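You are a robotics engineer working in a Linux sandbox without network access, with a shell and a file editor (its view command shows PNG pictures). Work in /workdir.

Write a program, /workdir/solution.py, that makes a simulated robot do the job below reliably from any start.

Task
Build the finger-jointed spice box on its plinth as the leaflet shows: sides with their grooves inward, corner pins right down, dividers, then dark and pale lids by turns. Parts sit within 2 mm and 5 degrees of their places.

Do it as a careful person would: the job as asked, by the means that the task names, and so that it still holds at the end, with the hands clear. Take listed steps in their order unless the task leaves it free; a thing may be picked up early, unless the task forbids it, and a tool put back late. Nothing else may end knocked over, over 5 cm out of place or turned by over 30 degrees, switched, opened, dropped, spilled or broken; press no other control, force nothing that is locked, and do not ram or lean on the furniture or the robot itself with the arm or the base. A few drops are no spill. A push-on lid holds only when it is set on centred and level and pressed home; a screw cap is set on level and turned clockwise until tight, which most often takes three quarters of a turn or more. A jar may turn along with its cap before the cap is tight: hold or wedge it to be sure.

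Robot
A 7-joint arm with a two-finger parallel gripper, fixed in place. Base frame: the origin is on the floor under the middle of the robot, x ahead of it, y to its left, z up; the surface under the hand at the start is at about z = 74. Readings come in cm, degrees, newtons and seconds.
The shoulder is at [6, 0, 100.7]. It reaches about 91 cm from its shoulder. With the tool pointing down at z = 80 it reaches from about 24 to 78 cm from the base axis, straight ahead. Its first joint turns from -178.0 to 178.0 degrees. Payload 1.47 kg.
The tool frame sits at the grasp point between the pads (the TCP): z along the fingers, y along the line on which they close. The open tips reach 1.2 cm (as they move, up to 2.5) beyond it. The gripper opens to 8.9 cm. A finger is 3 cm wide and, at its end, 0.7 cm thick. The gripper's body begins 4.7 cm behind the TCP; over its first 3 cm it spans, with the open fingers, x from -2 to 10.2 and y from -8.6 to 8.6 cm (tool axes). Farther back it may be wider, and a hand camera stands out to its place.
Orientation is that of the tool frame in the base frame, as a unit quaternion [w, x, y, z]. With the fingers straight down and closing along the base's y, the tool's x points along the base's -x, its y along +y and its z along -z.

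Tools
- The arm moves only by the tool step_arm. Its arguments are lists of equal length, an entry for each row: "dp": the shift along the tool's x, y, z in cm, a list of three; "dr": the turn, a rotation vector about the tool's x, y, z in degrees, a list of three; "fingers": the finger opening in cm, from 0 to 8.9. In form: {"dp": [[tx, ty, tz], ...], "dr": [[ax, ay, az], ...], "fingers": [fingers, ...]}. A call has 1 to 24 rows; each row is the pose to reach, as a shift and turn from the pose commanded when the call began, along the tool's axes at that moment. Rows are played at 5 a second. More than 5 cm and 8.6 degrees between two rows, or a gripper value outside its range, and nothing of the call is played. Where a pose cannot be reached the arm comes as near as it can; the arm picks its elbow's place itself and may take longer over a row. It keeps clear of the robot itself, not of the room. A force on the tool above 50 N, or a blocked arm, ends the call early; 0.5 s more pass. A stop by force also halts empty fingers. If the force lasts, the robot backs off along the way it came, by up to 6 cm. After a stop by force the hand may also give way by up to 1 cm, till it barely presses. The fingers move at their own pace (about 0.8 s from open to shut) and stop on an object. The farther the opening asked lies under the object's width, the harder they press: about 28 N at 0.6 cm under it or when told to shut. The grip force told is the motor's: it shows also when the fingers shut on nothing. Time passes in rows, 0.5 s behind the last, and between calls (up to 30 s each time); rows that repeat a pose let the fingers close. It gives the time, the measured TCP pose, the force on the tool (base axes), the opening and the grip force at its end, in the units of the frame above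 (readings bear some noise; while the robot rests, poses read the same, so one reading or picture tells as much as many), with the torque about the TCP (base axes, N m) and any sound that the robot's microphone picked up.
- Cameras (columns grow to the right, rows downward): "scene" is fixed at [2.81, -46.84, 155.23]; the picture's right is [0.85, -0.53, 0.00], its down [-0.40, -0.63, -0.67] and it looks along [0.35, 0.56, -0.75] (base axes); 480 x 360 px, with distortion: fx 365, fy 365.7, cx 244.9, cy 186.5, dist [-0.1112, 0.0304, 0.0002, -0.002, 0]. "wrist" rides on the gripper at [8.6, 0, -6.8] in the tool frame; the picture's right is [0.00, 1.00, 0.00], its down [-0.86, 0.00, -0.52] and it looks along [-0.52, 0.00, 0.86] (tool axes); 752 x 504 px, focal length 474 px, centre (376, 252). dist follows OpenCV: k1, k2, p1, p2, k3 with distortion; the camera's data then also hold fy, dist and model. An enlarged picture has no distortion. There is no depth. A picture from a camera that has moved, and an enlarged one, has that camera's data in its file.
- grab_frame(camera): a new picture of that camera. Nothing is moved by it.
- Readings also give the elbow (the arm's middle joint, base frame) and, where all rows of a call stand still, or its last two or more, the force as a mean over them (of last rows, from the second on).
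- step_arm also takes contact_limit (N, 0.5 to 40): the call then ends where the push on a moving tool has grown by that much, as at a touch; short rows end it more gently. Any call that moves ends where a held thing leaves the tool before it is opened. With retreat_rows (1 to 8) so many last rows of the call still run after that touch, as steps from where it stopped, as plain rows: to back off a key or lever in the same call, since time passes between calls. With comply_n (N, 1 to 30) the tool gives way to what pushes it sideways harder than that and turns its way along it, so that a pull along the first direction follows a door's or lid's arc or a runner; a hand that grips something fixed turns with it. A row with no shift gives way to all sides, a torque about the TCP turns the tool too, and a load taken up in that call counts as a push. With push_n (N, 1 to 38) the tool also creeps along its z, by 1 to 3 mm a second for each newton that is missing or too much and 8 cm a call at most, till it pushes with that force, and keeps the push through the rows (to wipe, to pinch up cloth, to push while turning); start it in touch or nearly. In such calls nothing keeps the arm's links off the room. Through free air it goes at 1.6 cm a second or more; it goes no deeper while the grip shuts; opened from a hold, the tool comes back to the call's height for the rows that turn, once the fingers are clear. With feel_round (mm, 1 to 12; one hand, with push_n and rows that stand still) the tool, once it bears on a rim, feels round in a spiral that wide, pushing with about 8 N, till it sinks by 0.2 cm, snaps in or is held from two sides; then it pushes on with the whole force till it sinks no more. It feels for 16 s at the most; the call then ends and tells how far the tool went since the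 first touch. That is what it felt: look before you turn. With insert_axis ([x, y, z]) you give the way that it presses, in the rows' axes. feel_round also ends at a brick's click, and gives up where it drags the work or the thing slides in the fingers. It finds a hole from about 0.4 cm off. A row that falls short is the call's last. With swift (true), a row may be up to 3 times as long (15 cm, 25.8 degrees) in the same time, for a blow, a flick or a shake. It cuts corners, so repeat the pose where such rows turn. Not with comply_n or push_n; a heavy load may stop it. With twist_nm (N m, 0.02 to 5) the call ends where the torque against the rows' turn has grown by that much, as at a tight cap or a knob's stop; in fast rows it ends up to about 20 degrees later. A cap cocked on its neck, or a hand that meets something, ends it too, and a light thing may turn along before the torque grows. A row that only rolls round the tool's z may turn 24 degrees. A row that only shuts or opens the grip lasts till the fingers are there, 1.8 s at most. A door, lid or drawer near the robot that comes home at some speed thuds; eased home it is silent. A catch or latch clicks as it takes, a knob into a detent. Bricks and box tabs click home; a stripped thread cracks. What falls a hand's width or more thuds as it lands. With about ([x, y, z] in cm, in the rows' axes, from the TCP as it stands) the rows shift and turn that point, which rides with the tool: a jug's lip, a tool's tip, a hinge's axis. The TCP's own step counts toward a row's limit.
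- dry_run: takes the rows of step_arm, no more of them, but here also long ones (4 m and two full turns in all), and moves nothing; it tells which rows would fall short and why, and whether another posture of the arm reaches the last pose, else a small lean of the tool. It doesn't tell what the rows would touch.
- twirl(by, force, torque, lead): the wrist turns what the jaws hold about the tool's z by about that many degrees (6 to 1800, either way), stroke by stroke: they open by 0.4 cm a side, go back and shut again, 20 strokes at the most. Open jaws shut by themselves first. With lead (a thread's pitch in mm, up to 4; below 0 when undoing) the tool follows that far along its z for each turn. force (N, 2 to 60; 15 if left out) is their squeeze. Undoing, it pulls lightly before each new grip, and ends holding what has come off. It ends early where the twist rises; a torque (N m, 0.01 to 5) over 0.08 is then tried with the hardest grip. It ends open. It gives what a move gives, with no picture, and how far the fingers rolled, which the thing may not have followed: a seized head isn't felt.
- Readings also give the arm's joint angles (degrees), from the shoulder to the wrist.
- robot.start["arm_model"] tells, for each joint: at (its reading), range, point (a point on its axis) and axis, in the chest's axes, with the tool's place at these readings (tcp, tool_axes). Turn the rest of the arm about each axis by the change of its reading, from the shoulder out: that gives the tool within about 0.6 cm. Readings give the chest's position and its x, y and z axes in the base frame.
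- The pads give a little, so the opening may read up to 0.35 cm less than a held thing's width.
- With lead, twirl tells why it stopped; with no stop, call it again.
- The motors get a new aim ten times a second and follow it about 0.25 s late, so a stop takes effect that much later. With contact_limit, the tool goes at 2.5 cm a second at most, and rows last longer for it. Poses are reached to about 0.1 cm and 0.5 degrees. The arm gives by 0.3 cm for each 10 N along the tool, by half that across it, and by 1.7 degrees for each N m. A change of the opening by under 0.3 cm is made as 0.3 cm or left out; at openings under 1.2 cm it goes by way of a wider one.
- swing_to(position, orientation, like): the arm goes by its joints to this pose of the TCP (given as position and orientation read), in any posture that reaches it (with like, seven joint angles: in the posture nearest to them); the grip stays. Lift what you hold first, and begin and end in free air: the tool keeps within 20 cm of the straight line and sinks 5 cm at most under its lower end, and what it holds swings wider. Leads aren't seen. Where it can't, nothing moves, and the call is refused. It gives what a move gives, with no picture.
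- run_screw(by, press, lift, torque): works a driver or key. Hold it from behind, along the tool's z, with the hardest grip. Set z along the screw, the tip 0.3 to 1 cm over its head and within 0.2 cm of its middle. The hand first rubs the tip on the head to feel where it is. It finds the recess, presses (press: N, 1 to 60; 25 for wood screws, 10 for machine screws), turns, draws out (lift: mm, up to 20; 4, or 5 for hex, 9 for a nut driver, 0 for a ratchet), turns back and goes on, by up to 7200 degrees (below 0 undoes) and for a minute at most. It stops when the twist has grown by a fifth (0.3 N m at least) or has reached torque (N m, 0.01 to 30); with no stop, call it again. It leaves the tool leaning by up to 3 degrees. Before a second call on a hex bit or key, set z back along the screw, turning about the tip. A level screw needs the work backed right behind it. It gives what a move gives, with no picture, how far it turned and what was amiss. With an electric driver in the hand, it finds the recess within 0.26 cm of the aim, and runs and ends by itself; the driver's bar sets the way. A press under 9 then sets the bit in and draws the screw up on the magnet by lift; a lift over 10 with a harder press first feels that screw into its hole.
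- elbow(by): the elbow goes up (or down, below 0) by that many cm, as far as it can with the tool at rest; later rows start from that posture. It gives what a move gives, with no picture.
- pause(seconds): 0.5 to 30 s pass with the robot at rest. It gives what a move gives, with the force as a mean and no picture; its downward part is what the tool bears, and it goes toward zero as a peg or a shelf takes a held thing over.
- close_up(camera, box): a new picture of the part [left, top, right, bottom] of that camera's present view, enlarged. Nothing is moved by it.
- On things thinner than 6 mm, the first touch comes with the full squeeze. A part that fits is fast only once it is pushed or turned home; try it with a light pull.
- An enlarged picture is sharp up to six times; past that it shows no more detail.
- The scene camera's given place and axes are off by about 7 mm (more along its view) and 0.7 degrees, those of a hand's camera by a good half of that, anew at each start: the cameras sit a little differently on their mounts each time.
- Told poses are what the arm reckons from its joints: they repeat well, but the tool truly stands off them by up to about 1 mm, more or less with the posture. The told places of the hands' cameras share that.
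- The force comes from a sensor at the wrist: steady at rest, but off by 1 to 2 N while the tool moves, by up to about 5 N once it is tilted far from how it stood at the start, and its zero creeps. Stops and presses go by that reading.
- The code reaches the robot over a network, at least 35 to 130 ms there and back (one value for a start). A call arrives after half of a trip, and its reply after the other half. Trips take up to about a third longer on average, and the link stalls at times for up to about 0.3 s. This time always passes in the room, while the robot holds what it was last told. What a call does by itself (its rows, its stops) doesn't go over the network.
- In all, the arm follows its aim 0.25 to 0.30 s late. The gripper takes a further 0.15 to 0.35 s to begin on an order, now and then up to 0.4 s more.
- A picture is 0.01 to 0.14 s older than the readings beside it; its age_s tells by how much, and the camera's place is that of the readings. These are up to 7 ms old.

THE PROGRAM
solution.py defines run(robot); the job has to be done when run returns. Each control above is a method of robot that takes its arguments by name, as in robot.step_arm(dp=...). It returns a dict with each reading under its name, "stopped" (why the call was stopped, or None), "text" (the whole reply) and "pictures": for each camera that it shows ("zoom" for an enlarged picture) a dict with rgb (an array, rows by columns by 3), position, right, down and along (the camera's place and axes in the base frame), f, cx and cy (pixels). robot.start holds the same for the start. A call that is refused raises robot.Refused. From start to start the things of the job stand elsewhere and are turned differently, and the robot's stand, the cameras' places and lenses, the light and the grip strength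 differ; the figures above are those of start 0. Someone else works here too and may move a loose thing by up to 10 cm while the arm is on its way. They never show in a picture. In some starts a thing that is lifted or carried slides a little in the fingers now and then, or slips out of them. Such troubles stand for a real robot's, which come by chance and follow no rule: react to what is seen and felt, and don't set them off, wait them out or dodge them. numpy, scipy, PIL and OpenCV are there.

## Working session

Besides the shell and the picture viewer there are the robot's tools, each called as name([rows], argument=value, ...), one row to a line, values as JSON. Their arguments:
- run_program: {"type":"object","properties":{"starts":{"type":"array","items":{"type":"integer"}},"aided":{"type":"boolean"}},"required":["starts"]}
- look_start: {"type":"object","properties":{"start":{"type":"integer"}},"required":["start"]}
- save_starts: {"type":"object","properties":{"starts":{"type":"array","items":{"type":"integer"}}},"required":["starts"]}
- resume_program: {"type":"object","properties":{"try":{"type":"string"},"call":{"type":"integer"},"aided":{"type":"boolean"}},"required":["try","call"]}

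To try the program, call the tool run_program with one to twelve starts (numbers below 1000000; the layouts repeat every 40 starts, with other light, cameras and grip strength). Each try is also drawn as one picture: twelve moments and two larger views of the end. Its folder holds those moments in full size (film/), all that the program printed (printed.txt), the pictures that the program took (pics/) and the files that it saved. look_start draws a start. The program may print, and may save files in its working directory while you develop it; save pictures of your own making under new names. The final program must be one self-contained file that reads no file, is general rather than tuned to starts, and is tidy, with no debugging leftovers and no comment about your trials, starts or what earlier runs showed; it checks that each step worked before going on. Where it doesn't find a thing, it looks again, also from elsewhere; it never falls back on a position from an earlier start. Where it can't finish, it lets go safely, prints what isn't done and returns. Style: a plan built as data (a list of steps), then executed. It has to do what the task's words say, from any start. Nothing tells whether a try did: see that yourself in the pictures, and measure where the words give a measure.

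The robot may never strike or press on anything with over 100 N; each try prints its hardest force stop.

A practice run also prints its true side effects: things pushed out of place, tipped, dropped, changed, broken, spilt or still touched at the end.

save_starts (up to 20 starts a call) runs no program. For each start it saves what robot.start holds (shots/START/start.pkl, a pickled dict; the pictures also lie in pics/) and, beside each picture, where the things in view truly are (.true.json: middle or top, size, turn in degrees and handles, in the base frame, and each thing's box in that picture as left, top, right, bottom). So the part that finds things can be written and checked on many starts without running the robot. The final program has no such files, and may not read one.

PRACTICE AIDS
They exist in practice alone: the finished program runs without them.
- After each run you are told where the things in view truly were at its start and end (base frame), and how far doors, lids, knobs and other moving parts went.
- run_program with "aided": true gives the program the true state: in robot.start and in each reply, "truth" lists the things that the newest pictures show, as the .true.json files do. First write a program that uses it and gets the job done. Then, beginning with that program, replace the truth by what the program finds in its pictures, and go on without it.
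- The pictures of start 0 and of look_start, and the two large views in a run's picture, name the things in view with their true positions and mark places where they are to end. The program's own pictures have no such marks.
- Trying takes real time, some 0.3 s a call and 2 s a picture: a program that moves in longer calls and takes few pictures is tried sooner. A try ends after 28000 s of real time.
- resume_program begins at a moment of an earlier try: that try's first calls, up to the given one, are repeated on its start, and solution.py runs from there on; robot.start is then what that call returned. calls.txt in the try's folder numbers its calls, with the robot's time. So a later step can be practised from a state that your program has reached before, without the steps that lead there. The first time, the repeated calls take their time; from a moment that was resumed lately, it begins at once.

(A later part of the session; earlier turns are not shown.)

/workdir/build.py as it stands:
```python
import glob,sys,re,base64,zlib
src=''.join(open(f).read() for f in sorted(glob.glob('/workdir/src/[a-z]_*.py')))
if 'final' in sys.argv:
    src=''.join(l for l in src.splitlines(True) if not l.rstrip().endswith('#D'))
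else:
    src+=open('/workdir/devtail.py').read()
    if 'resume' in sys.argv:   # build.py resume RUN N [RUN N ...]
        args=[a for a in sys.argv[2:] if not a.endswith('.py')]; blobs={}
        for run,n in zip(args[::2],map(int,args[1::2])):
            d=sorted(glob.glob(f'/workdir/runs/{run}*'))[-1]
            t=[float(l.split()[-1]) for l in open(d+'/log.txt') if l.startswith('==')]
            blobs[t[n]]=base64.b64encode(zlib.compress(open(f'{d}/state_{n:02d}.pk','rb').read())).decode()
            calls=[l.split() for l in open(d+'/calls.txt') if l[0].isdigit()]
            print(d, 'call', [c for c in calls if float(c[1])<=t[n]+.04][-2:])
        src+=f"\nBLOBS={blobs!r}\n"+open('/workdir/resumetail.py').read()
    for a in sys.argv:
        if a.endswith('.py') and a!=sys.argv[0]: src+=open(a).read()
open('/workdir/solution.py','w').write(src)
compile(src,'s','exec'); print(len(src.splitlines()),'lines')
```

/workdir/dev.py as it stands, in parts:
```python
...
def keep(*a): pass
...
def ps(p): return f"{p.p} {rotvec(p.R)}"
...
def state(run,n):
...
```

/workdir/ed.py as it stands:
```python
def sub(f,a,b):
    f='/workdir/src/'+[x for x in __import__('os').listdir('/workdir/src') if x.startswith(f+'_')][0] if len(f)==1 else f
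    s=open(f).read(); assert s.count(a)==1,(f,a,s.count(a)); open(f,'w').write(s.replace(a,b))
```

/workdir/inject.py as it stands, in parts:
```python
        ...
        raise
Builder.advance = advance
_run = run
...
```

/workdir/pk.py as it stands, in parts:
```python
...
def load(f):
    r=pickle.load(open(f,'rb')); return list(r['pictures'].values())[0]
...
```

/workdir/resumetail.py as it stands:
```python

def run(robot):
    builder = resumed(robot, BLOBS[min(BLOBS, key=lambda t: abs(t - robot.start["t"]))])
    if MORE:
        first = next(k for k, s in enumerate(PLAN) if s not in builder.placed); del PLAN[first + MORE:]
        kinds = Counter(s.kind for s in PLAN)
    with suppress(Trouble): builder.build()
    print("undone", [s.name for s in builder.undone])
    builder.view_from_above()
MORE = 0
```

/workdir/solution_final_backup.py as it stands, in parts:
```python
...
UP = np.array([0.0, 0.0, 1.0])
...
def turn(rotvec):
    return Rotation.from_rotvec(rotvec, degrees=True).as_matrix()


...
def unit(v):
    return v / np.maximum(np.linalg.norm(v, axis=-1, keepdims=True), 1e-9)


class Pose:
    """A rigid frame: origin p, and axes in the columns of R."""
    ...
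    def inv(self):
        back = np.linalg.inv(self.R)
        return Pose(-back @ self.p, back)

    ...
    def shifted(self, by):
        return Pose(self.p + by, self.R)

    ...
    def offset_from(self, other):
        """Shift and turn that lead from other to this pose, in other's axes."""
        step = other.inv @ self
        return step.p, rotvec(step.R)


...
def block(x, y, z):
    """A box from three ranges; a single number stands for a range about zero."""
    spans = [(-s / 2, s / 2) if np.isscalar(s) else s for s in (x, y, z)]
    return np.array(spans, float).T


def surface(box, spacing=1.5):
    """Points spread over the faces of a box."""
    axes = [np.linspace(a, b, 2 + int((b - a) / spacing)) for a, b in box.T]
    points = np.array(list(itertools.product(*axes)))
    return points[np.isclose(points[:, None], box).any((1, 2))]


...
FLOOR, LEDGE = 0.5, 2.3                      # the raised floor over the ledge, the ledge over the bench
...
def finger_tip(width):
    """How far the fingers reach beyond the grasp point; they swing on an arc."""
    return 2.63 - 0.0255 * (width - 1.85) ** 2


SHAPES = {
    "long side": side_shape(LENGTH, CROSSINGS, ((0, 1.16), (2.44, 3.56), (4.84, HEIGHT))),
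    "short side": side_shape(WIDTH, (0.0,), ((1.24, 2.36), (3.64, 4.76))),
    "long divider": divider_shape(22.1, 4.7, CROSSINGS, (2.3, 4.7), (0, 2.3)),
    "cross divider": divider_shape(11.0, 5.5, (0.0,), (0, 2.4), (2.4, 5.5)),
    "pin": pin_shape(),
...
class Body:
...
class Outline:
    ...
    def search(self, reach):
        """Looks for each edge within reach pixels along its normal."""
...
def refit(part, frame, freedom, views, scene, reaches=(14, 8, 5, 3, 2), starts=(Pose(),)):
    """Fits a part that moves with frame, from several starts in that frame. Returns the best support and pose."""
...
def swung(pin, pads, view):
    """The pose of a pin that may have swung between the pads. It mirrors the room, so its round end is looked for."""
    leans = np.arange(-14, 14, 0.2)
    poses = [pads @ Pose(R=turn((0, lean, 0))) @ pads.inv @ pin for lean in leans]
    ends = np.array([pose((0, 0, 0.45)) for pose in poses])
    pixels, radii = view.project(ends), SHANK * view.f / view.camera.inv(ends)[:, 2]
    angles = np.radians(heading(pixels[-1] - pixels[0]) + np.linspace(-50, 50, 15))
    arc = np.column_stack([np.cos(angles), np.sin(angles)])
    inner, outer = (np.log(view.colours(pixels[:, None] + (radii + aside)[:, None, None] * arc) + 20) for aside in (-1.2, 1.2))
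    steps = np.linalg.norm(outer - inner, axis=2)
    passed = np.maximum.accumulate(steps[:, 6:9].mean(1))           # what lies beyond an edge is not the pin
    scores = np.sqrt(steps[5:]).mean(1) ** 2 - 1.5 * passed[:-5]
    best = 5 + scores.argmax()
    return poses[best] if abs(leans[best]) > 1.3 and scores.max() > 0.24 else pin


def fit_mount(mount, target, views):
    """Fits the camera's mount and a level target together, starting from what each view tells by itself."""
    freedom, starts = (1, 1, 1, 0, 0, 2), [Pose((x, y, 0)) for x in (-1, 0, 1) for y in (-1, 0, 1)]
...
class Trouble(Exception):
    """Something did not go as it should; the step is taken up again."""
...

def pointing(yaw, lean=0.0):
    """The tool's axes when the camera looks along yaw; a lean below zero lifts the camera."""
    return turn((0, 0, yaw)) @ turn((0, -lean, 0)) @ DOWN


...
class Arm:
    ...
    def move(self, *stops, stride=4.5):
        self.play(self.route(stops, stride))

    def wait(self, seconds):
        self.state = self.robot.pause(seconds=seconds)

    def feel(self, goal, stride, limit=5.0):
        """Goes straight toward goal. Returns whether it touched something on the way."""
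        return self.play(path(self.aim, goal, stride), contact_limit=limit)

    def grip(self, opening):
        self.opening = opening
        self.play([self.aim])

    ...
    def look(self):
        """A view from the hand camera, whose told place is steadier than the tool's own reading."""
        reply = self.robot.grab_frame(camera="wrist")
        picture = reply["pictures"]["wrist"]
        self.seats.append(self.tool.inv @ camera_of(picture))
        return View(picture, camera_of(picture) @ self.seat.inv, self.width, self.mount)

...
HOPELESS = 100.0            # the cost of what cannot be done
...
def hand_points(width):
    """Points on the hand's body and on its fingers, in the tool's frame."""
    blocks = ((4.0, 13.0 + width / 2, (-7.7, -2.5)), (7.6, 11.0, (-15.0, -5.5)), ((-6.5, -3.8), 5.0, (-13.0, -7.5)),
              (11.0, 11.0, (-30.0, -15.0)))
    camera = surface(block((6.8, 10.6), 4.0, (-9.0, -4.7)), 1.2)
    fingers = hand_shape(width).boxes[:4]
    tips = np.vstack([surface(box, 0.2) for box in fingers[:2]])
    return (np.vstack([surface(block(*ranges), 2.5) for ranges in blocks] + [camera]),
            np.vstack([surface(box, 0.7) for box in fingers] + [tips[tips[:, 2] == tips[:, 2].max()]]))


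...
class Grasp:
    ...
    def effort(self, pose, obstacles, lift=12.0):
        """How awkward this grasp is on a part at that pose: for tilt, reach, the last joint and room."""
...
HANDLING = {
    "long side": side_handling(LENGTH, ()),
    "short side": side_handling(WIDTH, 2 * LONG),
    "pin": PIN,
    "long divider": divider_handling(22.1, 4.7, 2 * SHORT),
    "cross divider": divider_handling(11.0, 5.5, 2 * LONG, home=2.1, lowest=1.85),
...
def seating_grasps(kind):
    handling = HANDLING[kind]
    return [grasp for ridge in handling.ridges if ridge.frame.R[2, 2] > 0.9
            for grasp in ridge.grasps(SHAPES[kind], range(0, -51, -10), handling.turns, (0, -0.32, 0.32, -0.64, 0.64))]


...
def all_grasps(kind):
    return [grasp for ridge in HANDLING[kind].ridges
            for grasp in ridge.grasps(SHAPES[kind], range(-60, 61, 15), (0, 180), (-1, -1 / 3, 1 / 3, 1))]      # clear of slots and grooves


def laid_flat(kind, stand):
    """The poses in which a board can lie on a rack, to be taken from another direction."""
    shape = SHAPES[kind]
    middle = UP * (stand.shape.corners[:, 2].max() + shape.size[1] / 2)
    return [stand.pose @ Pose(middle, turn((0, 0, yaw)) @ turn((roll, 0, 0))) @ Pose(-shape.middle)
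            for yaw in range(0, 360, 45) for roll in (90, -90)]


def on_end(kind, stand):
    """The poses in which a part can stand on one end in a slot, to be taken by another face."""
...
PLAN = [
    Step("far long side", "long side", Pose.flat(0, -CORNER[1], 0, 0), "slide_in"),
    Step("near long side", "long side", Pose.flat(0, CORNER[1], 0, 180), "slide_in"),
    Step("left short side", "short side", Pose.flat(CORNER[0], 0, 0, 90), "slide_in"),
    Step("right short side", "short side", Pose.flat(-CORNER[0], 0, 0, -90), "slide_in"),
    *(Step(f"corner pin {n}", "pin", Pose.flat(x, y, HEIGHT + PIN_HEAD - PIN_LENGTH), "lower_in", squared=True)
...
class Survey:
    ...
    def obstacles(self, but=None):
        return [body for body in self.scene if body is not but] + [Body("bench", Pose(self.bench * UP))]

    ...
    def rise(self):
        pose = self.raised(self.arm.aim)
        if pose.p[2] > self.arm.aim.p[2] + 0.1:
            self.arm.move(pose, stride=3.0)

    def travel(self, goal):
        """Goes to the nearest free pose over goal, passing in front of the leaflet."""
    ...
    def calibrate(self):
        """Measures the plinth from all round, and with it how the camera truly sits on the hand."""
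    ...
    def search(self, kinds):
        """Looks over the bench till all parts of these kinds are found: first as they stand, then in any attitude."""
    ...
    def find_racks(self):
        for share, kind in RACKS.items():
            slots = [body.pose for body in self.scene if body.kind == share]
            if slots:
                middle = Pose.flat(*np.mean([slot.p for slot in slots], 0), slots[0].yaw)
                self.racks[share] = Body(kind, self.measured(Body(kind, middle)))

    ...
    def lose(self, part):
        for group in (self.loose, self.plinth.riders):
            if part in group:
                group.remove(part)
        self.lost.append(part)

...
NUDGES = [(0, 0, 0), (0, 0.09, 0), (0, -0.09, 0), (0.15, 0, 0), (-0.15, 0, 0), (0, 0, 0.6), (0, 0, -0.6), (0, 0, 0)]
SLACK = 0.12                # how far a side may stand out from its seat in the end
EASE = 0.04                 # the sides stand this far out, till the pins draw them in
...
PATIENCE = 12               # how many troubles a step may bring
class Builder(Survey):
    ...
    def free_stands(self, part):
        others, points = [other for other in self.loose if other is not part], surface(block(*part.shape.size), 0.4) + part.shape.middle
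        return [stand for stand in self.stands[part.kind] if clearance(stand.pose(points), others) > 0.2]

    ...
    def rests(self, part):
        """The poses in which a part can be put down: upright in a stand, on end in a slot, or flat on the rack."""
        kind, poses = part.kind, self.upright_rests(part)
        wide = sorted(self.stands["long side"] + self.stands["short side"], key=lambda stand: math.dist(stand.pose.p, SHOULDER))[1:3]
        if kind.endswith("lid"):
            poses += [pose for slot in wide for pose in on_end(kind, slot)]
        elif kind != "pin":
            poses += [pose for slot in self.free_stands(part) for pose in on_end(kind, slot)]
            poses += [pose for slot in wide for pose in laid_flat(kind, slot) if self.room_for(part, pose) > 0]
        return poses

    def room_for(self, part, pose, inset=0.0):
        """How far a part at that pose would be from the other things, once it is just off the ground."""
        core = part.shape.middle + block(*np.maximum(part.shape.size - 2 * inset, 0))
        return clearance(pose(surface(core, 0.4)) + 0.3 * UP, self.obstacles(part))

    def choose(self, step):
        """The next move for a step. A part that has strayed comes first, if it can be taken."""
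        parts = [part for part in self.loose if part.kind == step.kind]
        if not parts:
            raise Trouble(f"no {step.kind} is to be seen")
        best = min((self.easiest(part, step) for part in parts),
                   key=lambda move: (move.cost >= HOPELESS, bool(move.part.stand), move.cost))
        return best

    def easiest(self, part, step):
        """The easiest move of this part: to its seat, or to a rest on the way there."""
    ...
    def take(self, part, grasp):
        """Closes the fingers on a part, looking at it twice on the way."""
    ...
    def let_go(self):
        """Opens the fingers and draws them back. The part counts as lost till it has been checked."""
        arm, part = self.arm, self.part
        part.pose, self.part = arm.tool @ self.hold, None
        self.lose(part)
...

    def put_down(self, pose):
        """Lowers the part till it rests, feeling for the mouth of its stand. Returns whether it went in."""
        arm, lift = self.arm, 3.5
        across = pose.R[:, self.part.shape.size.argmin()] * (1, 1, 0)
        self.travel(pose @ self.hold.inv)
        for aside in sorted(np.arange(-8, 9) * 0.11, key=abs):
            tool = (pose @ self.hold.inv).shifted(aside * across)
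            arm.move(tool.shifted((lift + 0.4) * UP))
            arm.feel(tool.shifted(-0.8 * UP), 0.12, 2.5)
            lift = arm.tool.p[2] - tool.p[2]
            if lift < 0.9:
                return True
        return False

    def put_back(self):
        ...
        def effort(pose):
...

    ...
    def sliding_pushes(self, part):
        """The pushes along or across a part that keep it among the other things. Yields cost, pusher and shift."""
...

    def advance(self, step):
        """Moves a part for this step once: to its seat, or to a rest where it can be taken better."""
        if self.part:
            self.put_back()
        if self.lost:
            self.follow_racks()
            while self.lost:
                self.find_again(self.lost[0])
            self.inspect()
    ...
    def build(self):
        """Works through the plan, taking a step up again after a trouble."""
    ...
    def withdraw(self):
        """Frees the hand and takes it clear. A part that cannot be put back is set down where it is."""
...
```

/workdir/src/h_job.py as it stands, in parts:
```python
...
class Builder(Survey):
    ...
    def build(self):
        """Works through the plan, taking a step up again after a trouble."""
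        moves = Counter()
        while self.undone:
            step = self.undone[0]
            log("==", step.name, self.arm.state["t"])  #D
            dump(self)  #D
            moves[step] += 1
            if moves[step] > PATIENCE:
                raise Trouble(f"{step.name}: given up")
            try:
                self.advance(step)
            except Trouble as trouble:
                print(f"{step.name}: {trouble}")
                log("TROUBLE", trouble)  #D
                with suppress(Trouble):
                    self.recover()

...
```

View /workdir/pics/a.png

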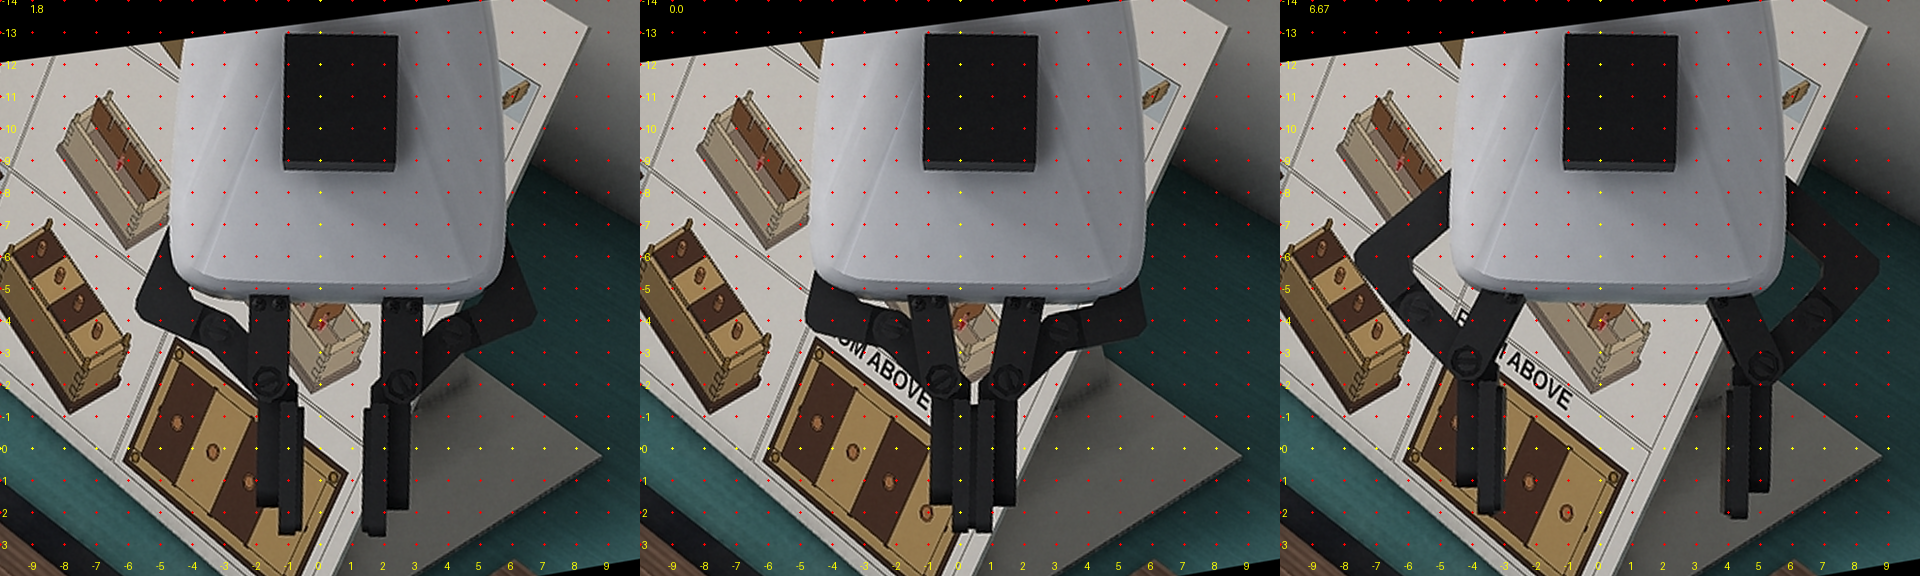

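```bash
cd /workdir; cp -r src src_v5; export OMP_NUM_THREADS=1; python3 - <<'E'
from ed import sub
sub('f','''    blocks = ((4.0, 13.0 + width / 2, (-7.7, -2.5)), (7.6, 11.0, (-15.0, -5.5)), ((-6.5, -3.8), 5.0, (-13.0, -7.5)),
              (11.0, 11.0, (-30.0, -15.0)))
    camera = surface(block((6.8, 10.6), 4.0, (-9.0, -4.7)), 1.2)
''','''    camera, knuckles = block((6.8, 10.6), 4.0, (-9.0, -4.7)), block(4.0, min(10.9 + 0.85 * width, 17.4), (-7.7, -3.5))
    links = block(4.0, width + 6.0, (-3.5, -2.5))
    housing = (block(7.6, 11.0, (-15.0, -5.5)), block((-6.5, -3.8), 5.0, (-13.0, -7.5)), block(11.0, 11.0, (-30.0, -15.0)))
''')
sub('f','''np.vstack([surface(block(*ranges), 2.5) for ranges in blocks] + [camera])''','''np.vstack([surface(box, 1.4) for box in (camera, knuckles, links)] + [surface(box, 2.5) for box in housing])''')
sub('f','''    """The poses in which a board can lie on a rack, to be taken from another direction."""''','''    """The poses in which a part can lie on a rack, to be taken from another direction. A pin lies across the slot."""''')
sub('f','''for yaw in range(0, 360, 45) for roll in (90, -90)]''','''for yaw in ([0] if kind == "pin" else range(0, 360, 45)) for roll in (90, -90)]''')
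sub('h','''        elif kind != "pin":
            poses += [pose for slot in self.free_stands(part) for pose in on_end(kind, slot)]
            poses += [pose for slot in wide for pose in laid_flat(kind, slot) if self.room_for(part, pose) > 0]
        return poses
''','''            return poses
        if kind != "pin":
            poses += [pose for slot in self.free_stands(part) for pose in on_end(kind, slot)]
        return poses + [pose for slot in wide for pose in laid_flat(kind, slot) if self.room_for(part, pose) > 0]
''')
sub('h','''            poses += [pose for slot in wide for pose in on_end(kind, slot)]
            return poses
''','''            return poses + [pose for slot in wide for pose in on_end(kind, slot)]
''')
sub('e','''def pointing(''','''class Missing(Trouble):
    """A search of the whole bench has not turned up a part."""


def pointing(''')
sub('h','''raise Trouble(f"no {step.kind} is to be seen")''','''raise Missing(f"no {step.kind} is to be seen")''')
sub('h','''                log("TROUBLE", trouble)  #D
''','''                log("TROUBLE", trouble)  #D
                moves[step] += isinstance(trouble, Missing) * PATIENCE // 2
''')
sub('h','''    def put_down(self, pose):''','''    def measure_swing(self):
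        """Measures the part in the fingers. Held off its middle, it may have swung about the line between the pads."""
        view, part = self.arm.look(), self.part
        part.pose, pads = view.tool @ self.hold, view.tool @ Pose(UP * (finger_tip(self.arm.width) - 0.5))
        firm, slid = (refit(part, pads, (0.2, 0.05, 0.1, 0.1, 1, 0.2), [view], self.scene, (6, 3, 2), starts) for starts in ([Pose()], SWINGS))
        support, pose = slid if slid[0] > firm[0] + 0.1 else firm
        log("  swing in hand", firm[0], slid[0], *(pads.inv @ pose @ part.pose.inv @ pads).offset_from(Pose()), "part", ps(pose))  #D
        keep(view, "swing", [Body(part.kind, pose)], self.scene)  #D
        if support > 0.7:
            self.hold = view.tool.inv @ pose

    def put_down(self, pose):''')
sub('h','''            tool = (pose @ self.hold.inv).shifted(aside * across)
''','''            if self.part.kind != "pin" and abs(pose.R[2, 0]) > 0.9:
                self.measure_swing()
            tool = (pose @ self.hold.inv).shifted(aside * across)
''')
sub('h','''            if lift < 0.9:
                return True
''','''            if lift < 0.9:
                if self.part.kind != "pin" and abs(pose.R[2, 0]) > 0.9: self.measure_swing(); log("  goal", ps(pose))  #D
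                return True
''')
sub('h','''SLACK = 0.12 ''','''SWINGS = [Pose(R=turn((0, angle, 0))) for angle in range(-20, 21, 2)]
SLACK = 0.12 ''')
E
cat > t61.py <<'E'
from dev import *
import time
def log(*a): pass
for run,n in (('036_start79',7),('036_start81',7)):
  b=state(run,n); print(run,[s.name for s in b.placed][-1], b.home.p, b.home.yaw)
  step=PLAN[7]
  for x,y,yaw in ((6.4,0.3,-5),(0,1.0,10),(0,2,0),(3,0,90),(-5,0,45),(2,2.5,20),(7,0,70),(0,3.5,0)):
    R=b.home.R@turn((0,0,yaw))@turn((0,90-2,0))@turn((0,0,180))
    pose=Pose(b.home((x,y,FLOOR+0.43))-R@SHAPES['pin'].middle,R)
    part=Body('pin',pose); b.loose.append(part); t=time.time()
    m=b.easiest(part,step)
    s=''
    if m.cost>=HOPELESS: s=min([p[0] for p in b.sliding_pushes(part)],default=None)
    print((x,y,yaw),round(pose.R[2,0],2),round(m.cost,1),m.final,ps(m.grasp.pose),m.grasp.width,'goal',b.home.inv(m.goal.p),s,round(time.time()-t,1)); b.loose.remove(part)
E
python3 t61.py
```

```text
036_start79 corner pin 3 [46.857 10.273 76.219] 90.01314305931726
(6.4, 0.3, -5) 1.0 41.0 False [2.323 0.    3.9  ] [ 127.279   -0.    -127.279] 0.57 goal [32.817  1.923 -0.017]  27.1
(0, 1.0, 10) 1.0 42.8 False [2.323 0.    1.5  ] [ 127.279   -0.    -127.279] 0.57 goal [32.817  1.923 -0.017]  26.1
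(0, 2, 0) 1.0 100.8 True [-0.     0.     9.816] [  0. 180.   0.] 1.1 goal [-16.159  58.311 -77.119] 57.25734239195383 32.7
(3, 0, 90) 1.0 31.9 False [2.323 0.    3.9  ] [ 127.279   -0.    -127.279] 0.57 goal [32.817  1.923 -0.017]  31.4
(-5, 0, 45) 1.0 40.6 False [2.323 0.    3.9  ] [ 127.279   -0.    -127.279] 0.57 goal [32.817  1.923 -0.017]  37.0
(2, 2.5, 20) 1.0 100.8 True [-0.     0.     9.816] [  0. 180.   0.] 1.1 goal [-16.159  58.311 -77.119] 62.186369483491724 32.5
(7, 0, 70) 1.0 100.8 True [-0.     0.     9.816] [  0. 180.   0.] 1.1 goal [-16.159  58.311 -77.119] None 26.0
(0, 3.5, 0) 1.0 100.8 True [-0.     0.     9.816] [  0. 180.   0.] 1.1 goal [-16.159  58.311 -77.119] None 22.0
036_start81 corner pin 3 [46.629 20.321 76.245] 90.02716291311965
(6.4, 0.3, -5) 1.0 38.4 False [2.323 0.    3.9  ] [ -0. -90.  -0.] 0.57 goal [30.781  0.039 -0.07 ]  19.8
(0, 1.0, 10) 1.0 40.9 False [2.323 0.    1.5  ] [ 127.279   -0.    -127.279] 0.57 goal [30.781  0.039 -0.07 ]  19.1
(0, 2, 0) 1.0 100.9 True [-0.     0.     9.816] [  0. 180.   0.] 1.1 goal [-26.193  58.091 -77.145] 57.42903599462204 20.8
(3, 0, 90) 1.0 29.9 False [2.323 0.    3.9  ] [ 127.279   -0.    -127.279] 0.57 goal [30.781  0.039 -0.07 ]  19.0
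(-5, 0, 45) 1.0 38.2 False [2.323 0.    3.9  ] [ 127.279   -0.    -127.279] 0.57 goal [30.781  0.039 -0.07 ]  20.7
(2, 2.5, 20) 1.0 100.9 True [-0.     0.     9.816] [  0. 180.   0.] 1.1 goal [-26.193  58.091 -77.145] 61.929731649358025 22.7
(7, 0, 70) 1.0 100.9 True [-0.     0.     9.816] [  0. 180.   0.] 1.1 goal [-26.193  58.091 -77.145] None 21.3
(0, 3.5, 0) 1.0 100.9 True [-0.     0.     9.816] [  0. 180.   0.] 1.1 goal [-26.193  58.091 -77.145] None 21.5
```

```bash
cd /workdir; python3 - <<'E'
import json
for d in ('038_start99','038_start103'):
    print(json.load(open(f'runs/{d}/pics/000_wrist.json'))['position'])
import glob
for s in (44,45):
    d=sorted(glob.glob(f'runs/*_start{s}'))[-1]; print(d,json.load(open(f'{d}/pics/000_wrist.json'))['position'])
E
```

```text
[32.45, 34.08, 112.85]
[35.66, 13.29, 109.36]Traceback (most recent call last):
  File "<stdin>", line 6, in <module>
FileNotFoundError: [Errno 2] No such file or directory: 'runs/021_start44/pics/000_wrist.json'
```

```bash
cd /workdir; python3 - <<'E'
import json
for d in ('038_start105','038_start113'):
    print(d,json.load(open(f'runs/{d}/pics/000_wrist.json'))['position'])
E
cat > ft.py <<'E'

def _forced_side(b):
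    arm = b.arm
    b.advance(PLAN[0])
    part = next(p for p in b.loose if p.kind == "long side")
    empty = b.free_stands(part); other = max(empty, key=lambda s: math.dist(s.pose.p, part.pose.p))
    way = unit((other.pose.p - part.pose.p) * (1, 1, 0))
    g = min(seating_grasps("long side"), key=lambda g: g.cost + g.effort(part.pose, b.obstacles(part)))
    goal = part.pose.shifted(way * 2.3 + 1.4 * UP)
    b.take(part, g); b.rise(); arm.move((goal @ b.hold.inv).shifted(UP)); arm.feel((goal @ b.hold.inv).shifted(-0.1 * UP), 0.3, 3.0)
    part.pose, b.part = arm.tool @ b.hold, None
    b.lose(part)
    arm.grip(6.0); arm.move(arm.aim.shifted(1.2 * UP)); arm.move(arm.aim.shifted(way * 4.2), stride=0.4); arm.wait(1.0); b.rise()
    every = all_grasps("long side")
    every[:] = [g for g in every if g.width < 3 or abs(g.pose.p[0]) > 5.5]
    del PLAN[2:]
def _forced_pin(b):
    arm = b.arm
    for s in PLAN[:4]: b.advance(s)
    part = next(p for p in b.loose if p.kind == "pin")
    m = b.easiest(part, PLAN[4]); part.pose = m.pose
    b.take(part, m.grasp)
    tool = Pose(b.home((0, 0, 11.0)), pointing(b.home.yaw + 180, -25))
    b.travel(tool); arm.move(tool.shifted(UP)); arm.feel(tool.shifted(-2 * UP), 0.2, 3.0); arm.move(arm.aim.shifted(0.2 * UP))
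    b.let_go(); b.rise(); del PLAN[5:]
    for p in [p for p in b.loose if p.kind == "pin"]: b.loose.remove(p); b.fixtures.append(p)
def run(robot):
    x = np.array(robot.start["pictures"]["wrist"]["position"])
    which = min(WHO, key=lambda k: np.linalg.norm(x - WHO[k]))
    b = Builder(robot); b.calibrate(); b.search(HANDLING); b.find_racks()
    if which == 99: del PLAN[2:]
    if which == 103: del PLAN[8:]
    if which == 105: _forced_side(b)
    if which == 113: _forced_pin(b)
    n = [0]; adv = b.advance
    def advance(step):
        try: adv(step)
        except Trouble as t:
            n[0] += ("cannot be taken" in str(t))
            if n[0] > 2: raise SystemError
            raise
    b.advance = advance
    b.search = lambda kinds: any(p.kind in kinds for p in b.loose) or (_ for _ in ()).throw(SystemError())
    with suppress(Trouble, SystemError): b.build()
    print("undone", [s.name for s in b.undone]); b.withdraw()
E
python3 - <<'E'
import json
W={int(d[9:]):json.load(open(f'runs/{d}/pics/000_wrist.json'))['position'] for d in ('038_start99','038_start103','038_start105','038_start113')}
open('ft.py','a').write(f'WHO = {W}\n')
E
python3 build.py ft.py
```

```text
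038_start105 [17.46, -30.38, 109.5]
038_start113 [21.33, 33.23, 111.03]
1992 lines
```

run_program(starts=[99,103,105,113])

```text
start 99: the program crashed; ended at 84 s after 48 calls; force stops 0; side effects: none; picture: runs/040_start99/film.png
truly, at the start (base frame, cm): long finger-jointed side middle [43.2, 37.6, 77.4], turned 82.0 degrees; short finger-jointed side middle [31.9, 39.1, 77.4], turned 82.0 degrees; long finger-jointed side middle [48.9, 36.8, 77.4], turned 82.0 degrees; short finger-jointed side middle [37.6, 38.4, 77.4], turned 82.0 degrees; long divider middle [54.3, 36.1, 76.7], turned -98.0 degrees; cross divider middle [32.3, -18.1, 77.1], turned -94.0 degrees; cross divider middle [37.1, -18.4, 77.1], turned -94.0 degrees; cross divider middle [41.9, -18.8, 77.1], turned -94.0 degrees; brass corner pin middle [34.9, -30.2, 78.8], turned -96.0 degrees; brass corner pin middle [39.7, -30.7, 78.8], turned -96.0 degrees; brass corner pin middle [34.4, -34.9, 78.8], turned -96.0 degrees; brass corner pin middle [39.1, -35.5, 78.8], turned -96.0 degrees; walnut bay lid middle [63.6, -20.5, 75.6], turned -63.0 degrees; pine bay lid middle [51.2, -18.9, 75.6], turned -94.0 degrees; walnut bay lid middle [50.9, -32.5, 75.6], turned -88.0 degrees; pine bay lid middle [73.5, -34.0, 75.6], turned 77.0 degrees
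truly, at the end (base frame, cm): long finger-jointed side middle [43.2, 37.6, 77.4], turned 82.0 degrees; short finger-jointed side middle [31.9, 39.1, 77.4], turned 82.0 degrees; long finger-jointed side middle [48.9, 36.8, 77.4], turned 82.0 degrees; short finger-jointed side middle [37.6, 38.4, 77.4], turned 82.0 degrees; long divider middle [54.3, 36.1, 76.7], turned -98.0 degrees; cross divider middle [32.3, -18.1, 77.1], turned -94.0 degrees; cross divider middle [37.1, -18.4, 77.1], turned -94.0 degrees; cross divider middle [41.9, -18.8, 77.1], turned -94.0 degrees; brass corner pin middle [34.9, -30.2, 78.8], turned -96.0 degrees; brass corner pin middle [39.7, -30.7, 78.8], turned -96.0 degrees; brass corner pin middle [34.4, -34.9, 78.8], turned -96.0 degrees; brass corner pin middle [39.1, -35.5, 78.8], turned -96.0 degrees; walnut bay lid middle [63.6, -20.5, 75.6], turned -63.0 degrees; pine bay lid middle [51.2, -18.9, 75.6], turned -94.0 degrees; walnut bay lid middle [50.9, -32.5, 75.6], turned -88.0 degrees; pine bay lid middle [73.5, -34.0, 75.6], turned 77.0 degrees
Traceback (most recent call last):
  File "solution.py", line 1990, in run
    with suppress(Trouble, SystemError): b.build()
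                                         ~~~~~~~^^
  File "solution.py", line 1870, in build
    dump(self)  #D
    ~~~~^^^^^^
  File "solution.py", line 1938, in dump
    pickle.dump((state["t"], builder), open(f"state_{_N[1]:02d}.pk", "wb")); log(f"  (state {_N[1]})"); _N[1] += 1
    ~~~~~~~~~~~^^^^^^^^^^^^^^^^^^^^^^^^^^^^^^^^^^^^^^^^^^^^^^^^^^^^^^^^^^^^
AttributeError: Can't get local object 'run.<locals>.advance'

start 103: the program crashed; ended at 80 s after 48 calls; force stops 0; side effects: none; picture: runs/040_start103/film.png
truly, at the start (base frame, cm): long finger-jointed side middle [41.9, 37.9, 77.4], turned 95.0 degrees; short finger-jointed side middle [30.5, 36.8, 77.4], turned 95.0 degrees; long finger-jointed side middle [47.5, 38.4, 77.4], turned 95.0 degrees; short finger-jointed side middle [36.2, 37.4, 77.4], turned 95.0 degrees; long divider middle [53.0, 39.0, 76.7], turned -85.0 degrees; cross divider middle [25.3, -20.8, 77.1], turned -76.0 degrees; cross divider middle [30.0, -19.6, 77.1], turned -76.0 degrees; cross divider middle [34.6, -18.5, 77.1], turned -76.0 degrees; walnut bay lid middle [54.7, -18.4, 75.6], turned -80.0 degrees; pine bay lid middle [45.9, -18.5, 75.6], turned -85.0 degrees; walnut bay lid middle [44.0, -34.7, 75.6], turned -91.0 degrees; pine bay lid middle [60.3, -37.0, 75.6], turned 113.0 degrees; walnut plinth middle [41.8, 5.3, 75.8], turned -90.0 degrees; leaflet middle [71.5, -2.7, 87.3], turned -95.0 degrees; slotted board middle [41.7, 37.9, 74.9], turned -85.0 degrees
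truly, at the end (base frame, cm): long finger-jointed side middle [41.9, 37.9, 77.4], turned 95.0 degrees; short finger-jointed side middle [30.5, 36.8, 77.4], turned 95.0 degrees; long finger-jointed side middle [47.5, 38.4, 77.4], turned 95.0 degrees; short finger-jointed side middle [36.2, 37.4, 77.4], turned 95.0 degrees; long divider middle [53.0, 39.0, 76.7], turned -85.0 degrees; cross divider middle [25.3, -20.8, 77.1], turned -76.0 degrees; cross divider middle [30.0, -19.6, 77.1], turned -76.0 degrees; cross divider middle [34.6, -18.5, 77.1], turned -76.0 degrees; brass corner pin middle [31.9, -32.5, 78.8], turned -103.0 degrees; brass corner pin middle [36.6, -33.6, 78.8], turned -103.0 degrees; brass corner pin middle [30.8, -37.2, 78.8], turned -103.0 degrees; brass corner pin middle [35.5, -38.3, 78.8], turned -103.0 degrees; walnut bay lid middle [54.7, -18.4, 75.6], turned -80.0 degrees; pine bay lid middle [45.9, -18.5, 75.6], turned -85.0 degrees; walnut bay lid middle [44.0, -34.7, 75.6], turned -91.0 degrees; pine bay lid middle [60.3, -37.0, 75.6], turned 113.0 degrees
Traceback (most recent call last):
  File "solution.py", line 1990, in run
    with suppress(Trouble, SystemError): b.build()
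                                         ~~~~~~~^^
  File "solution.py", line 1870, in build
    dump(self)  #D
    ~~~~^^^^^^
  File "solution.py", line 1938, in dump
    pickle.dump((state["t"], builder), open(f"state_{_N[1]:02d}.pk", "wb")); log(f"  (state {_N[1]})"); _N[1] += 1
    ~~~~~~~~~~~^^^^^^^^^^^^^^^^^^^^^^^^^^^^^^^^^^^^^^^^^^^^^^^^^^^^^^^^^^^^
AttributeError: Can't get local object 'run.<locals>.advance'

start 105: the program crashed; ended at 165 s after 103 calls; force stops 0; side effects: none; picture: runs/040_start105/film.png
truly, at the start (base frame, cm): long finger-jointed side middle [46.9, 36.7, 77.4], turned 80.0 degrees; short finger-jointed side middle [35.7, 38.8, 77.4], turned 80.0 degrees; long finger-jointed side middle [52.5, 35.7, 77.4], turned 80.0 degrees; short finger-jointed side middle [41.3, 37.7, 77.4], turned 80.0 degrees; long divider middle [57.9, 34.7, 76.7], turned -100.0 degrees; cross divider middle [32.9, -18.5, 77.1], turned -92.0 degrees; cross divider middle [37.7, -18.7, 77.1], turned -92.0 degrees; cross divider middle [42.5, -19.0, 77.1], turned -92.0 degrees; brass corner pin middle [31.6, -33.2, 78.8], turned -80.0 degrees; brass corner pin middle [36.4, -32.4, 78.8], turned -80.0 degrees; brass corner pin middle [32.5, -38.0, 78.8], turned -80.0 degrees; brass corner pin middle [37.2, -37.1, 78.8], turned -80.0 degrees; walnut bay lid middle [59.4, -17.0, 75.6], turned -81.0 degrees; pine bay lid middle [50.1, -20.4, 75.6], turned -93.0 degrees; walnut bay lid middle [47.6, -35.6, 75.6], turned -114.0 degrees; pine bay lid middle [62.0, -35.7, 75.6], turned 12.0 degrees
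truly, at the end (base frame, cm): long finger-jointed side middle [52.7, 5.3, 79.3], turned 90.0 degrees; short finger-jointed side middle [35.7, 38.8, 77.4], turned 80.0 degrees; long finger-jointed side middle [46.5, 36.8, 76.5], turned 80.0 degrees; short finger-jointed side middle [41.3, 37.7, 77.4], turned 80.0 degrees; long divider middle [57.9, 34.7, 76.7], turned -100.0 degrees; cross divider middle [32.9, -18.5, 77.1], turned -92.0 degrees; cross divider middle [37.7, -18.7, 77.1], turned -92.0 degrees; cross divider middle [42.5, -19.0, 77.1], turned -92.0 degrees; brass corner pin middle [31.6, -33.2, 78.8], turned -80.0 degrees; brass corner pin middle [36.4, -32.4, 78.8], turned -80.0 degrees; pine bay lid middle [50.1, -20.4, 75.6], turned -93.0 degrees; walnut bay lid middle [47.6, -35.6, 75.6], turned -114.0 degrees; pine bay lid middle [62.0, -35.7, 75.6], turned 12.0 degrees; slotted board middle [46.7, 36.7, 74.9], turned -100.0 degrees; walnut plinth middle [46.8, 5.3, 75.8], turned -90.0 degrees
Traceback (most recent call last):
  File "solution.py", line 1990, in run
    with suppress(Trouble, SystemError): b.build()
                                         ~~~~~~~^^
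  File "solution.py", line 1870, in build
    dump(self)  #D
    ~~~~^^^^^^
  File "solution.py", line 1938, in dump
    pickle.dump((state["t"], builder), open(f"state_{_N[1]:02d}.pk", "wb")); log(f"  (state {_N[1]})"); _N[1] += 1
    ~~~~~~~~~~~^^^^^^^^^^^^^^^^^^^^^^^^^^^^^^^^^^^^^^^^^^^^^^^^^^^^^^^^^^^^
AttributeError: Can't get local object 'run.<locals>.advance'

start 113: the program crashed; ended at 325 s after 194 calls; force stops 0; side effects: none; picture: runs/040_start113/film.png
truly, at the start (base frame, cm): long finger-jointed side middle [49.3, 47.4, 77.4], turned 82.0 degrees; short finger-jointed side middle [38.0, 48.9, 77.4], turned 82.0 degrees; long finger-jointed side middle [55.0, 46.7, 77.4], turned 82.0 degrees; short finger-jointed side middle [43.7, 48.2, 77.4], turned 82.0 degrees; long divider middle [60.4, 45.9, 76.7], turned -98.0 degrees; cross divider middle [35.3, -9.5, 77.1], turned -88.0 degrees; cross divider middle [40.1, -9.3, 77.1], turned -88.0 degrees; cross divider middle [44.9, -9.2, 77.1], turned -88.0 degrees; brass corner pin middle [39.3, -21.8, 78.8], turned -91.0 degrees; brass corner pin middle [44.1, -21.9, 78.8], turned -91.0 degrees; brass corner pin middle [39.2, -26.6, 78.8], turned -91.0 degrees; brass corner pin middle [44.0, -26.7, 78.8], turned -91.0 degrees; walnut bay lid middle [71.3, -14.4, 75.6], turned -2.0 degrees; pine bay lid middle [59.5, -10.5, 75.6], turned -108.0 degrees; walnut bay lid middle [54.6, -25.4, 75.6], turned -104.0 degrees; pine bay lid middle [67.2, -25.1, 75.6], turned 10.0 degrees
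truly, at the end (base frame, cm): long finger-jointed side middle [57.7, 15.3, 79.3], turned 90.0 degrees; short finger-jointed side middle [51.6, 26.8, 79.3], turned 180.0 degrees; long finger-jointed side middle [45.7, 15.2, 79.3], turned -90.0 degrees; short finger-jointed side middle [51.7, 3.7, 79.3], turned 0.0 degrees; cross divider middle [35.3, -9.5, 77.1], turned -88.0 degrees; cross divider middle [40.1, -9.3, 77.1], turned -88.0 degrees; cross divider middle [44.9, -9.2, 77.1], turned -88.0 degrees; brass corner pin middle [39.3, -21.7, 78.8], turned -91.0 degrees; brass corner pin middle [44.1, -21.9, 78.8], turned -91.0 degrees; brass corner pin middle [51.7, 15.1, 77.3], turned 1.0 degrees; brass corner pin middle [44.0, -26.7, 78.8], turned -91.0 degrees; walnut bay lid middle [71.3, -14.4, 75.6], turned -2.0 degrees; pine bay lid middle [59.5, -10.5, 75.6], turned -108.0 degrees; walnut bay lid middle [54.6, -25.4, 75.6], turned -104.0 degrees; pine bay lid middle [67.2, -25.1, 75.6], turned 10.0 degrees; walnut plinth middle [51.8, 15.3, 75.8], turned -90.0 degrees
Traceback (most recent call last):
  File "solution.py", line 1990, in run
    with suppress(Trouble, SystemError): b.build()
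                                         ~~~~~~~^^
  File "solution.py", line 1870, in build
    dump(self)  #D
    ~~~~^^^^^^
  File "solution.py", line 1938, in dump
    pickle.dump((state["t"], builder), open(f"state_{_N[1]:02d}.pk", "wb")); log(f"  (state {_N[1]})"); _N[1] += 1
    ~~~~~~~~~~~^^^^^^^^^^^^^^^^^^^^^^^^^^^^^^^^^^^^^^^^^^^^^^^^^^^^^^^^^^^^
AttributeError: Can't get local object 'run.<locals>.advance'
```

```bash
cd /workdir; python3 - <<'E'
s=open('ft.py').read()
s=s.replace("adv = b.advance","adv = Builder.advance").replace("def advance(step):","def advance(self, step):").replace("try: adv(step)","try: adv(self, step)").replace("b.advance = advance","Builder.advance = advance").replace("b.search = lambda kinds","Builder.search = lambda self, kinds")
open('ft.py','w').write(s)
E
python3 build.py ft.py
```

```text
1992 lines
```

run_program(starts=[99,103,105,113])

```text
start 99: the program ran to its end; ended at 192 s after 111 calls; force stops 0; side effects: none; picture: runs/041_start99/film.png
truly, at the start (base frame, cm): long finger-jointed side middle [43.2, 37.6, 77.4], turned 82.0 degrees; short finger-jointed side middle [31.9, 39.1, 77.4], turned 82.0 degrees; long finger-jointed side middle [48.9, 36.8, 77.4], turned 82.0 degrees; short finger-jointed side middle [37.6, 38.4, 77.4], turned 82.0 degrees; long divider middle [54.3, 36.1, 76.7], turned -98.0 degrees; cross divider middle [32.3, -18.1, 77.1], turned -94.0 degrees; cross divider middle [37.1, -18.4, 77.1], turned -94.0 degrees; cross divider middle [41.9, -18.8, 77.1], turned -94.0 degrees; brass corner pin middle [34.9, -30.2, 78.8], turned -96.0 degrees; brass corner pin middle [39.7, -30.7, 78.8], turned -96.0 degrees; brass corner pin middle [34.4, -34.9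, 78.8], turned -96.0 degrees; brass corner pin middle [39.1, -35.5, 78.8], turned -96.0 degrees; walnut bay lid middle [63.6, -20.5, 75.6], turned -63.0 degrees; pine bay lid middle [51.2, -18.9, 75.6], turned -94.0 degrees; walnut bay lid middle [50.9, -32.5, 75.6], turned -88.0 degrees; pine bay lid middle [73.5, -34.0, 75.6], turned 77.0 degrees
truly, at the end (base frame, cm): long finger-jointed side middle [52.7, 5.3, 79.3], turned 90.0 degrees; short finger-jointed side middle [31.9, 39.1, 77.4], turned 82.0 degrees; long finger-jointed side middle [40.8, 5.4, 79.3], turned -90.0 degrees; short finger-jointed side middle [37.6, 38.4, 77.4], turned 82.0 degrees; long divider middle [54.3, 36.1, 76.7], turned -98.0 degrees; cross divider middle [32.3, -18.1, 77.1], turned -94.0 degrees; cross divider middle [37.1, -18.4, 77.1], turned -94.0 degrees; cross divider middle [41.9, -18.8, 77.1], turned -94.0 degrees; brass corner pin middle [34.9, -30.2, 78.8], turned -96.0 degrees; brass corner pin middle [39.7, -30.7, 78.8], turned -96.0 degrees; brass corner pin middle [34.4, -34.9, 78.8], turned -96.0 degrees; brass corner pin middle [39.1, -35.5, 78.8], turned -96.0 degrees; walnut bay lid middle [63.6, -20.5, 75.6], turned -63.0 degrees; pine bay lid middle [51.2, -18.9, 75.6], turned -94.0 degrees; walnut bay lid middle [50.9, -32.5, 75.6], turned -88.0 degrees; pine bay lid middle [73.5, -34.0, 75.6], turned 77.0 degrees
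undone []

start 103: the program ran to its end; ended at 500 s after 294 calls; force stops 0; side effects: none; picture: runs/041_start103/film.png
truly, at the start (base frame, cm): long finger-jointed side middle [41.9, 37.9, 77.4], turned 95.0 degrees; short finger-jointed side middle [30.5, 36.8, 77.4], turned 95.0 degrees; long finger-jointed side middle [47.5, 38.4, 77.4], turned 95.0 degrees; short finger-jointed side middle [36.2, 37.4, 77.4], turned 95.0 degrees; long divider middle [53.0, 39.0, 76.7], turned -85.0 degrees; cross divider middle [25.3, -20.8, 77.1], turned -76.0 degrees; cross divider middle [30.0, -19.6, 77.1], turned -76.0 degrees; cross divider middle [34.6, -18.5, 77.1], turned -76.0 degrees; walnut bay lid middle [54.7, -18.4, 75.6], turned -80.0 degrees; pine bay lid middle [45.9, -18.5, 75.6], turned -85.0 degrees; walnut bay lid middle [44.0, -34.7, 75.6], turned -91.0 degrees; pine bay lid middle [60.3, -37.0, 75.6], turned 113.0 degrees; walnut plinth middle [41.8, 5.3, 75.8], turned -90.0 degrees; leaflet middle [71.5, -2.7, 87.3], turned -95.0 degrees; slotted board middle [41.7, 37.9, 74.9], turned -85.0 degrees
truly, at the end (base frame, cm): long finger-jointed side middle [47.7, 5.2, 79.3], turned 90.0 degrees; short finger-jointed side middle [41.8, -6.2, 79.3], turned 0.0 degrees; long finger-jointed side middle [35.9, 5.3, 79.3], turned -90.0 degrees; short finger-jointed side middle [41.9, 16.7, 79.3], turned 180.0 degrees; long divider middle [53.0, 39.0, 76.7], turned -85.0 degrees; cross divider middle [25.3, -20.8, 77.1], turned -76.0 degrees; cross divider middle [30.0, -19.6, 77.1], turned -76.0 degrees; cross divider middle [34.6, -18.5, 77.1], turned -76.0 degrees; brass corner pin middle [35.9, -6.2, 79.6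], turned -41.0 degrees; brass corner pin middle [47.7, -6.2, 79.6], turned -41.0 degrees; brass corner pin middle [35.9, 16.7, 79.6], turned -8.0 degrees; brass corner pin middle [47.8, 16.7, 79.7], turned -10.0 degrees; walnut bay lid middle [54.7, -18.4, 75.6], turned -80.0 degrees; pine bay lid middle [45.9, -18.5, 75.6], turned -85.0 degrees; walnut bay lid middle [44.0, -34.7, 75.6], turned -91.0 degrees; pine bay lid middle [60.3, -37.0, 75.6], turned 113.0 degrees
undone []

start 105: the program ran to its end; ended at 402 s after 219 calls; force stops 0; side effects: none; picture: runs/041_start105/film.png
truly, at the start (base frame, cm): long finger-jointed side middle [46.9, 36.7, 77.4], turned 80.0 degrees; short finger-jointed side middle [35.7, 38.8, 77.4], turned 80.0 degrees; long finger-jointed side middle [52.5, 35.7, 77.4], turned 80.0 degrees; short finger-jointed side middle [41.3, 37.7, 77.4], turned 80.0 degrees; long divider middle [57.9, 34.7, 76.7], turned -100.0 degrees; cross divider middle [32.9, -18.5, 77.1], turned -92.0 degrees; cross divider middle [37.7, -18.7, 77.1], turned -92.0 degrees; cross divider middle [42.5, -19.0, 77.1], turned -92.0 degrees; brass corner pin middle [31.6, -33.2, 78.8], turned -80.0 degrees; brass corner pin middle [36.4, -32.4, 78.8], turned -80.0 degrees; brass corner pin middle [32.5, -38.0, 78.8], turned -80.0 degrees; brass corner pin middle [37.2, -37.1, 78.8], turned -80.0 degrees; walnut bay lid middle [59.4, -17.0, 75.6], turned -81.0 degrees; pine bay lid middle [50.1, -20.4, 75.6], turned -93.0 degrees; walnut bay lid middle [47.6, -35.6, 75.6], turned -114.0 degrees; pine bay lid middle [62.0, -35.7, 75.6], turned 12.0 degrees
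truly, at the end (base frame, cm): long finger-jointed side middle [52.7, 5.3, 79.3], turned 90.0 degrees; short finger-jointed side middle [35.7, 38.8, 77.4], turned 80.0 degrees; long finger-jointed side middle [40.9, 5.4, 79.3], turned -90.0 degrees; short finger-jointed side middle [41.3, 37.7, 77.4], turned 80.0 degrees; long divider middle [57.9, 34.7, 76.7], turned -100.0 degrees; cross divider middle [32.9, -18.5, 77.1], turned -92.0 degrees; cross divider middle [37.7, -18.7, 77.1], turned -92.0 degrees; cross divider middle [42.5, -19.0, 77.1], turned -92.0 degrees; brass corner pin middle [31.6, -33.2, 78.8], turned -80.0 degrees; walnut bay lid middle [59.4, -17.0, 75.6], turned -81.0 degrees; pine bay lid middle [50.1, -20.4, 75.6], turned -93.0 degrees; pine bay lid middle [62.0, -35.7, 75.6], turned 12.0 degrees; walnut plinth middle [46.8, 5.3, 75.8], turned -90.0 degrees; small slotted board middle [37.7, -18.7, 74.9], turned -92.0 degrees; slotted board middle [46.7, 36.7, 74.9], turned -100.0 degrees; leaflet middle [78.0, 0.2, 87.3], turned -87.0 degrees
undone []

start 113: the program ran to its end; ended at 836 s after 397 calls; force stops 0; side effects: none; picture: runs/041_start113/film.png
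truly, at the start (base frame, cm): long finger-jointed side middle [49.3, 47.4, 77.4], turned 82.0 degrees; short finger-jointed side middle [38.0, 48.9, 77.4], turned 82.0 degrees; long finger-jointed side middle [55.0, 46.7, 77.4], turned 82.0 degrees; short finger-jointed side middle [43.7, 48.2, 77.4], turned 82.0 degrees; long divider middle [60.4, 45.9, 76.7], turned -98.0 degrees; cross divider middle [35.3, -9.5, 77.1], turned -88.0 degrees; cross divider middle [40.1, -9.3, 77.1], turned -88.0 degrees; cross divider middle [44.9, -9.2, 77.1], turned -88.0 degrees; brass corner pin middle [39.3, -21.8, 78.8], turned -91.0 degrees; brass corner pin middle [44.1, -21.9, 78.8], turned -91.0 degrees; brass corner pin middle [39.2, -26.6, 78.8], turned -91.0 degrees; brass corner pin middle [44.0, -26.7, 78.8], turned -91.0 degrees; walnut bay lid middle [71.3, -14.4, 75.6], turned -2.0 degrees; pine bay lid middle [59.5, -10.5, 75.6], turned -108.0 degrees; walnut bay lid middle [54.6, -25.4, 75.6], turned -104.0 degrees; pine bay lid middle [67.2, -25.1, 75.6], turned 10.0 degrees
truly, at the end (base frame, cm): long finger-jointed side middle [57.7, 15.2, 79.3], turned 90.0 degrees; short finger-jointed side middle [51.7, 26.7, 79.3], turned 180.0 degrees; long finger-jointed side middle [45.8, 15.2, 79.3], turned -90.0 degrees; short finger-jointed side middle [51.7, 3.8, 79.3], turned 0.0 degrees; long divider middle [60.4, 45.9, 76.7], turned -98.0 degrees; cross divider middle [35.3, -9.5, 77.1], turned -88.0 degrees; cross divider middle [40.1, -9.3, 77.1], turned -88.0 degrees; cross divider middle [44.9, -9.2, 77.1], turned -88.0 degrees; brass corner pin middle [40.0, -21.6, 78.8], turned -84.0 degrees; brass corner pin middle [44.7, -21.9, 78.8], turned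 -95.0 degrees; brass corner pin middle [39.1, -21.8, 81.8], turned 127.0 degrees; brass corner pin middle [44.3, -26.7, 78.8], turned -95.0 degrees; walnut bay lid middle [71.3, -14.4, 75.6], turned -2.0 degrees; pine bay lid middle [59.5, -10.5, 75.6], turned -108.0 degrees; walnut bay lid middle [54.6, -25.4, 75.6], turned -104.0 degrees; pine bay lid middle [67.2, -25.1, 75.6], turned 10.0 degrees
undone ['corner pin 1']
```

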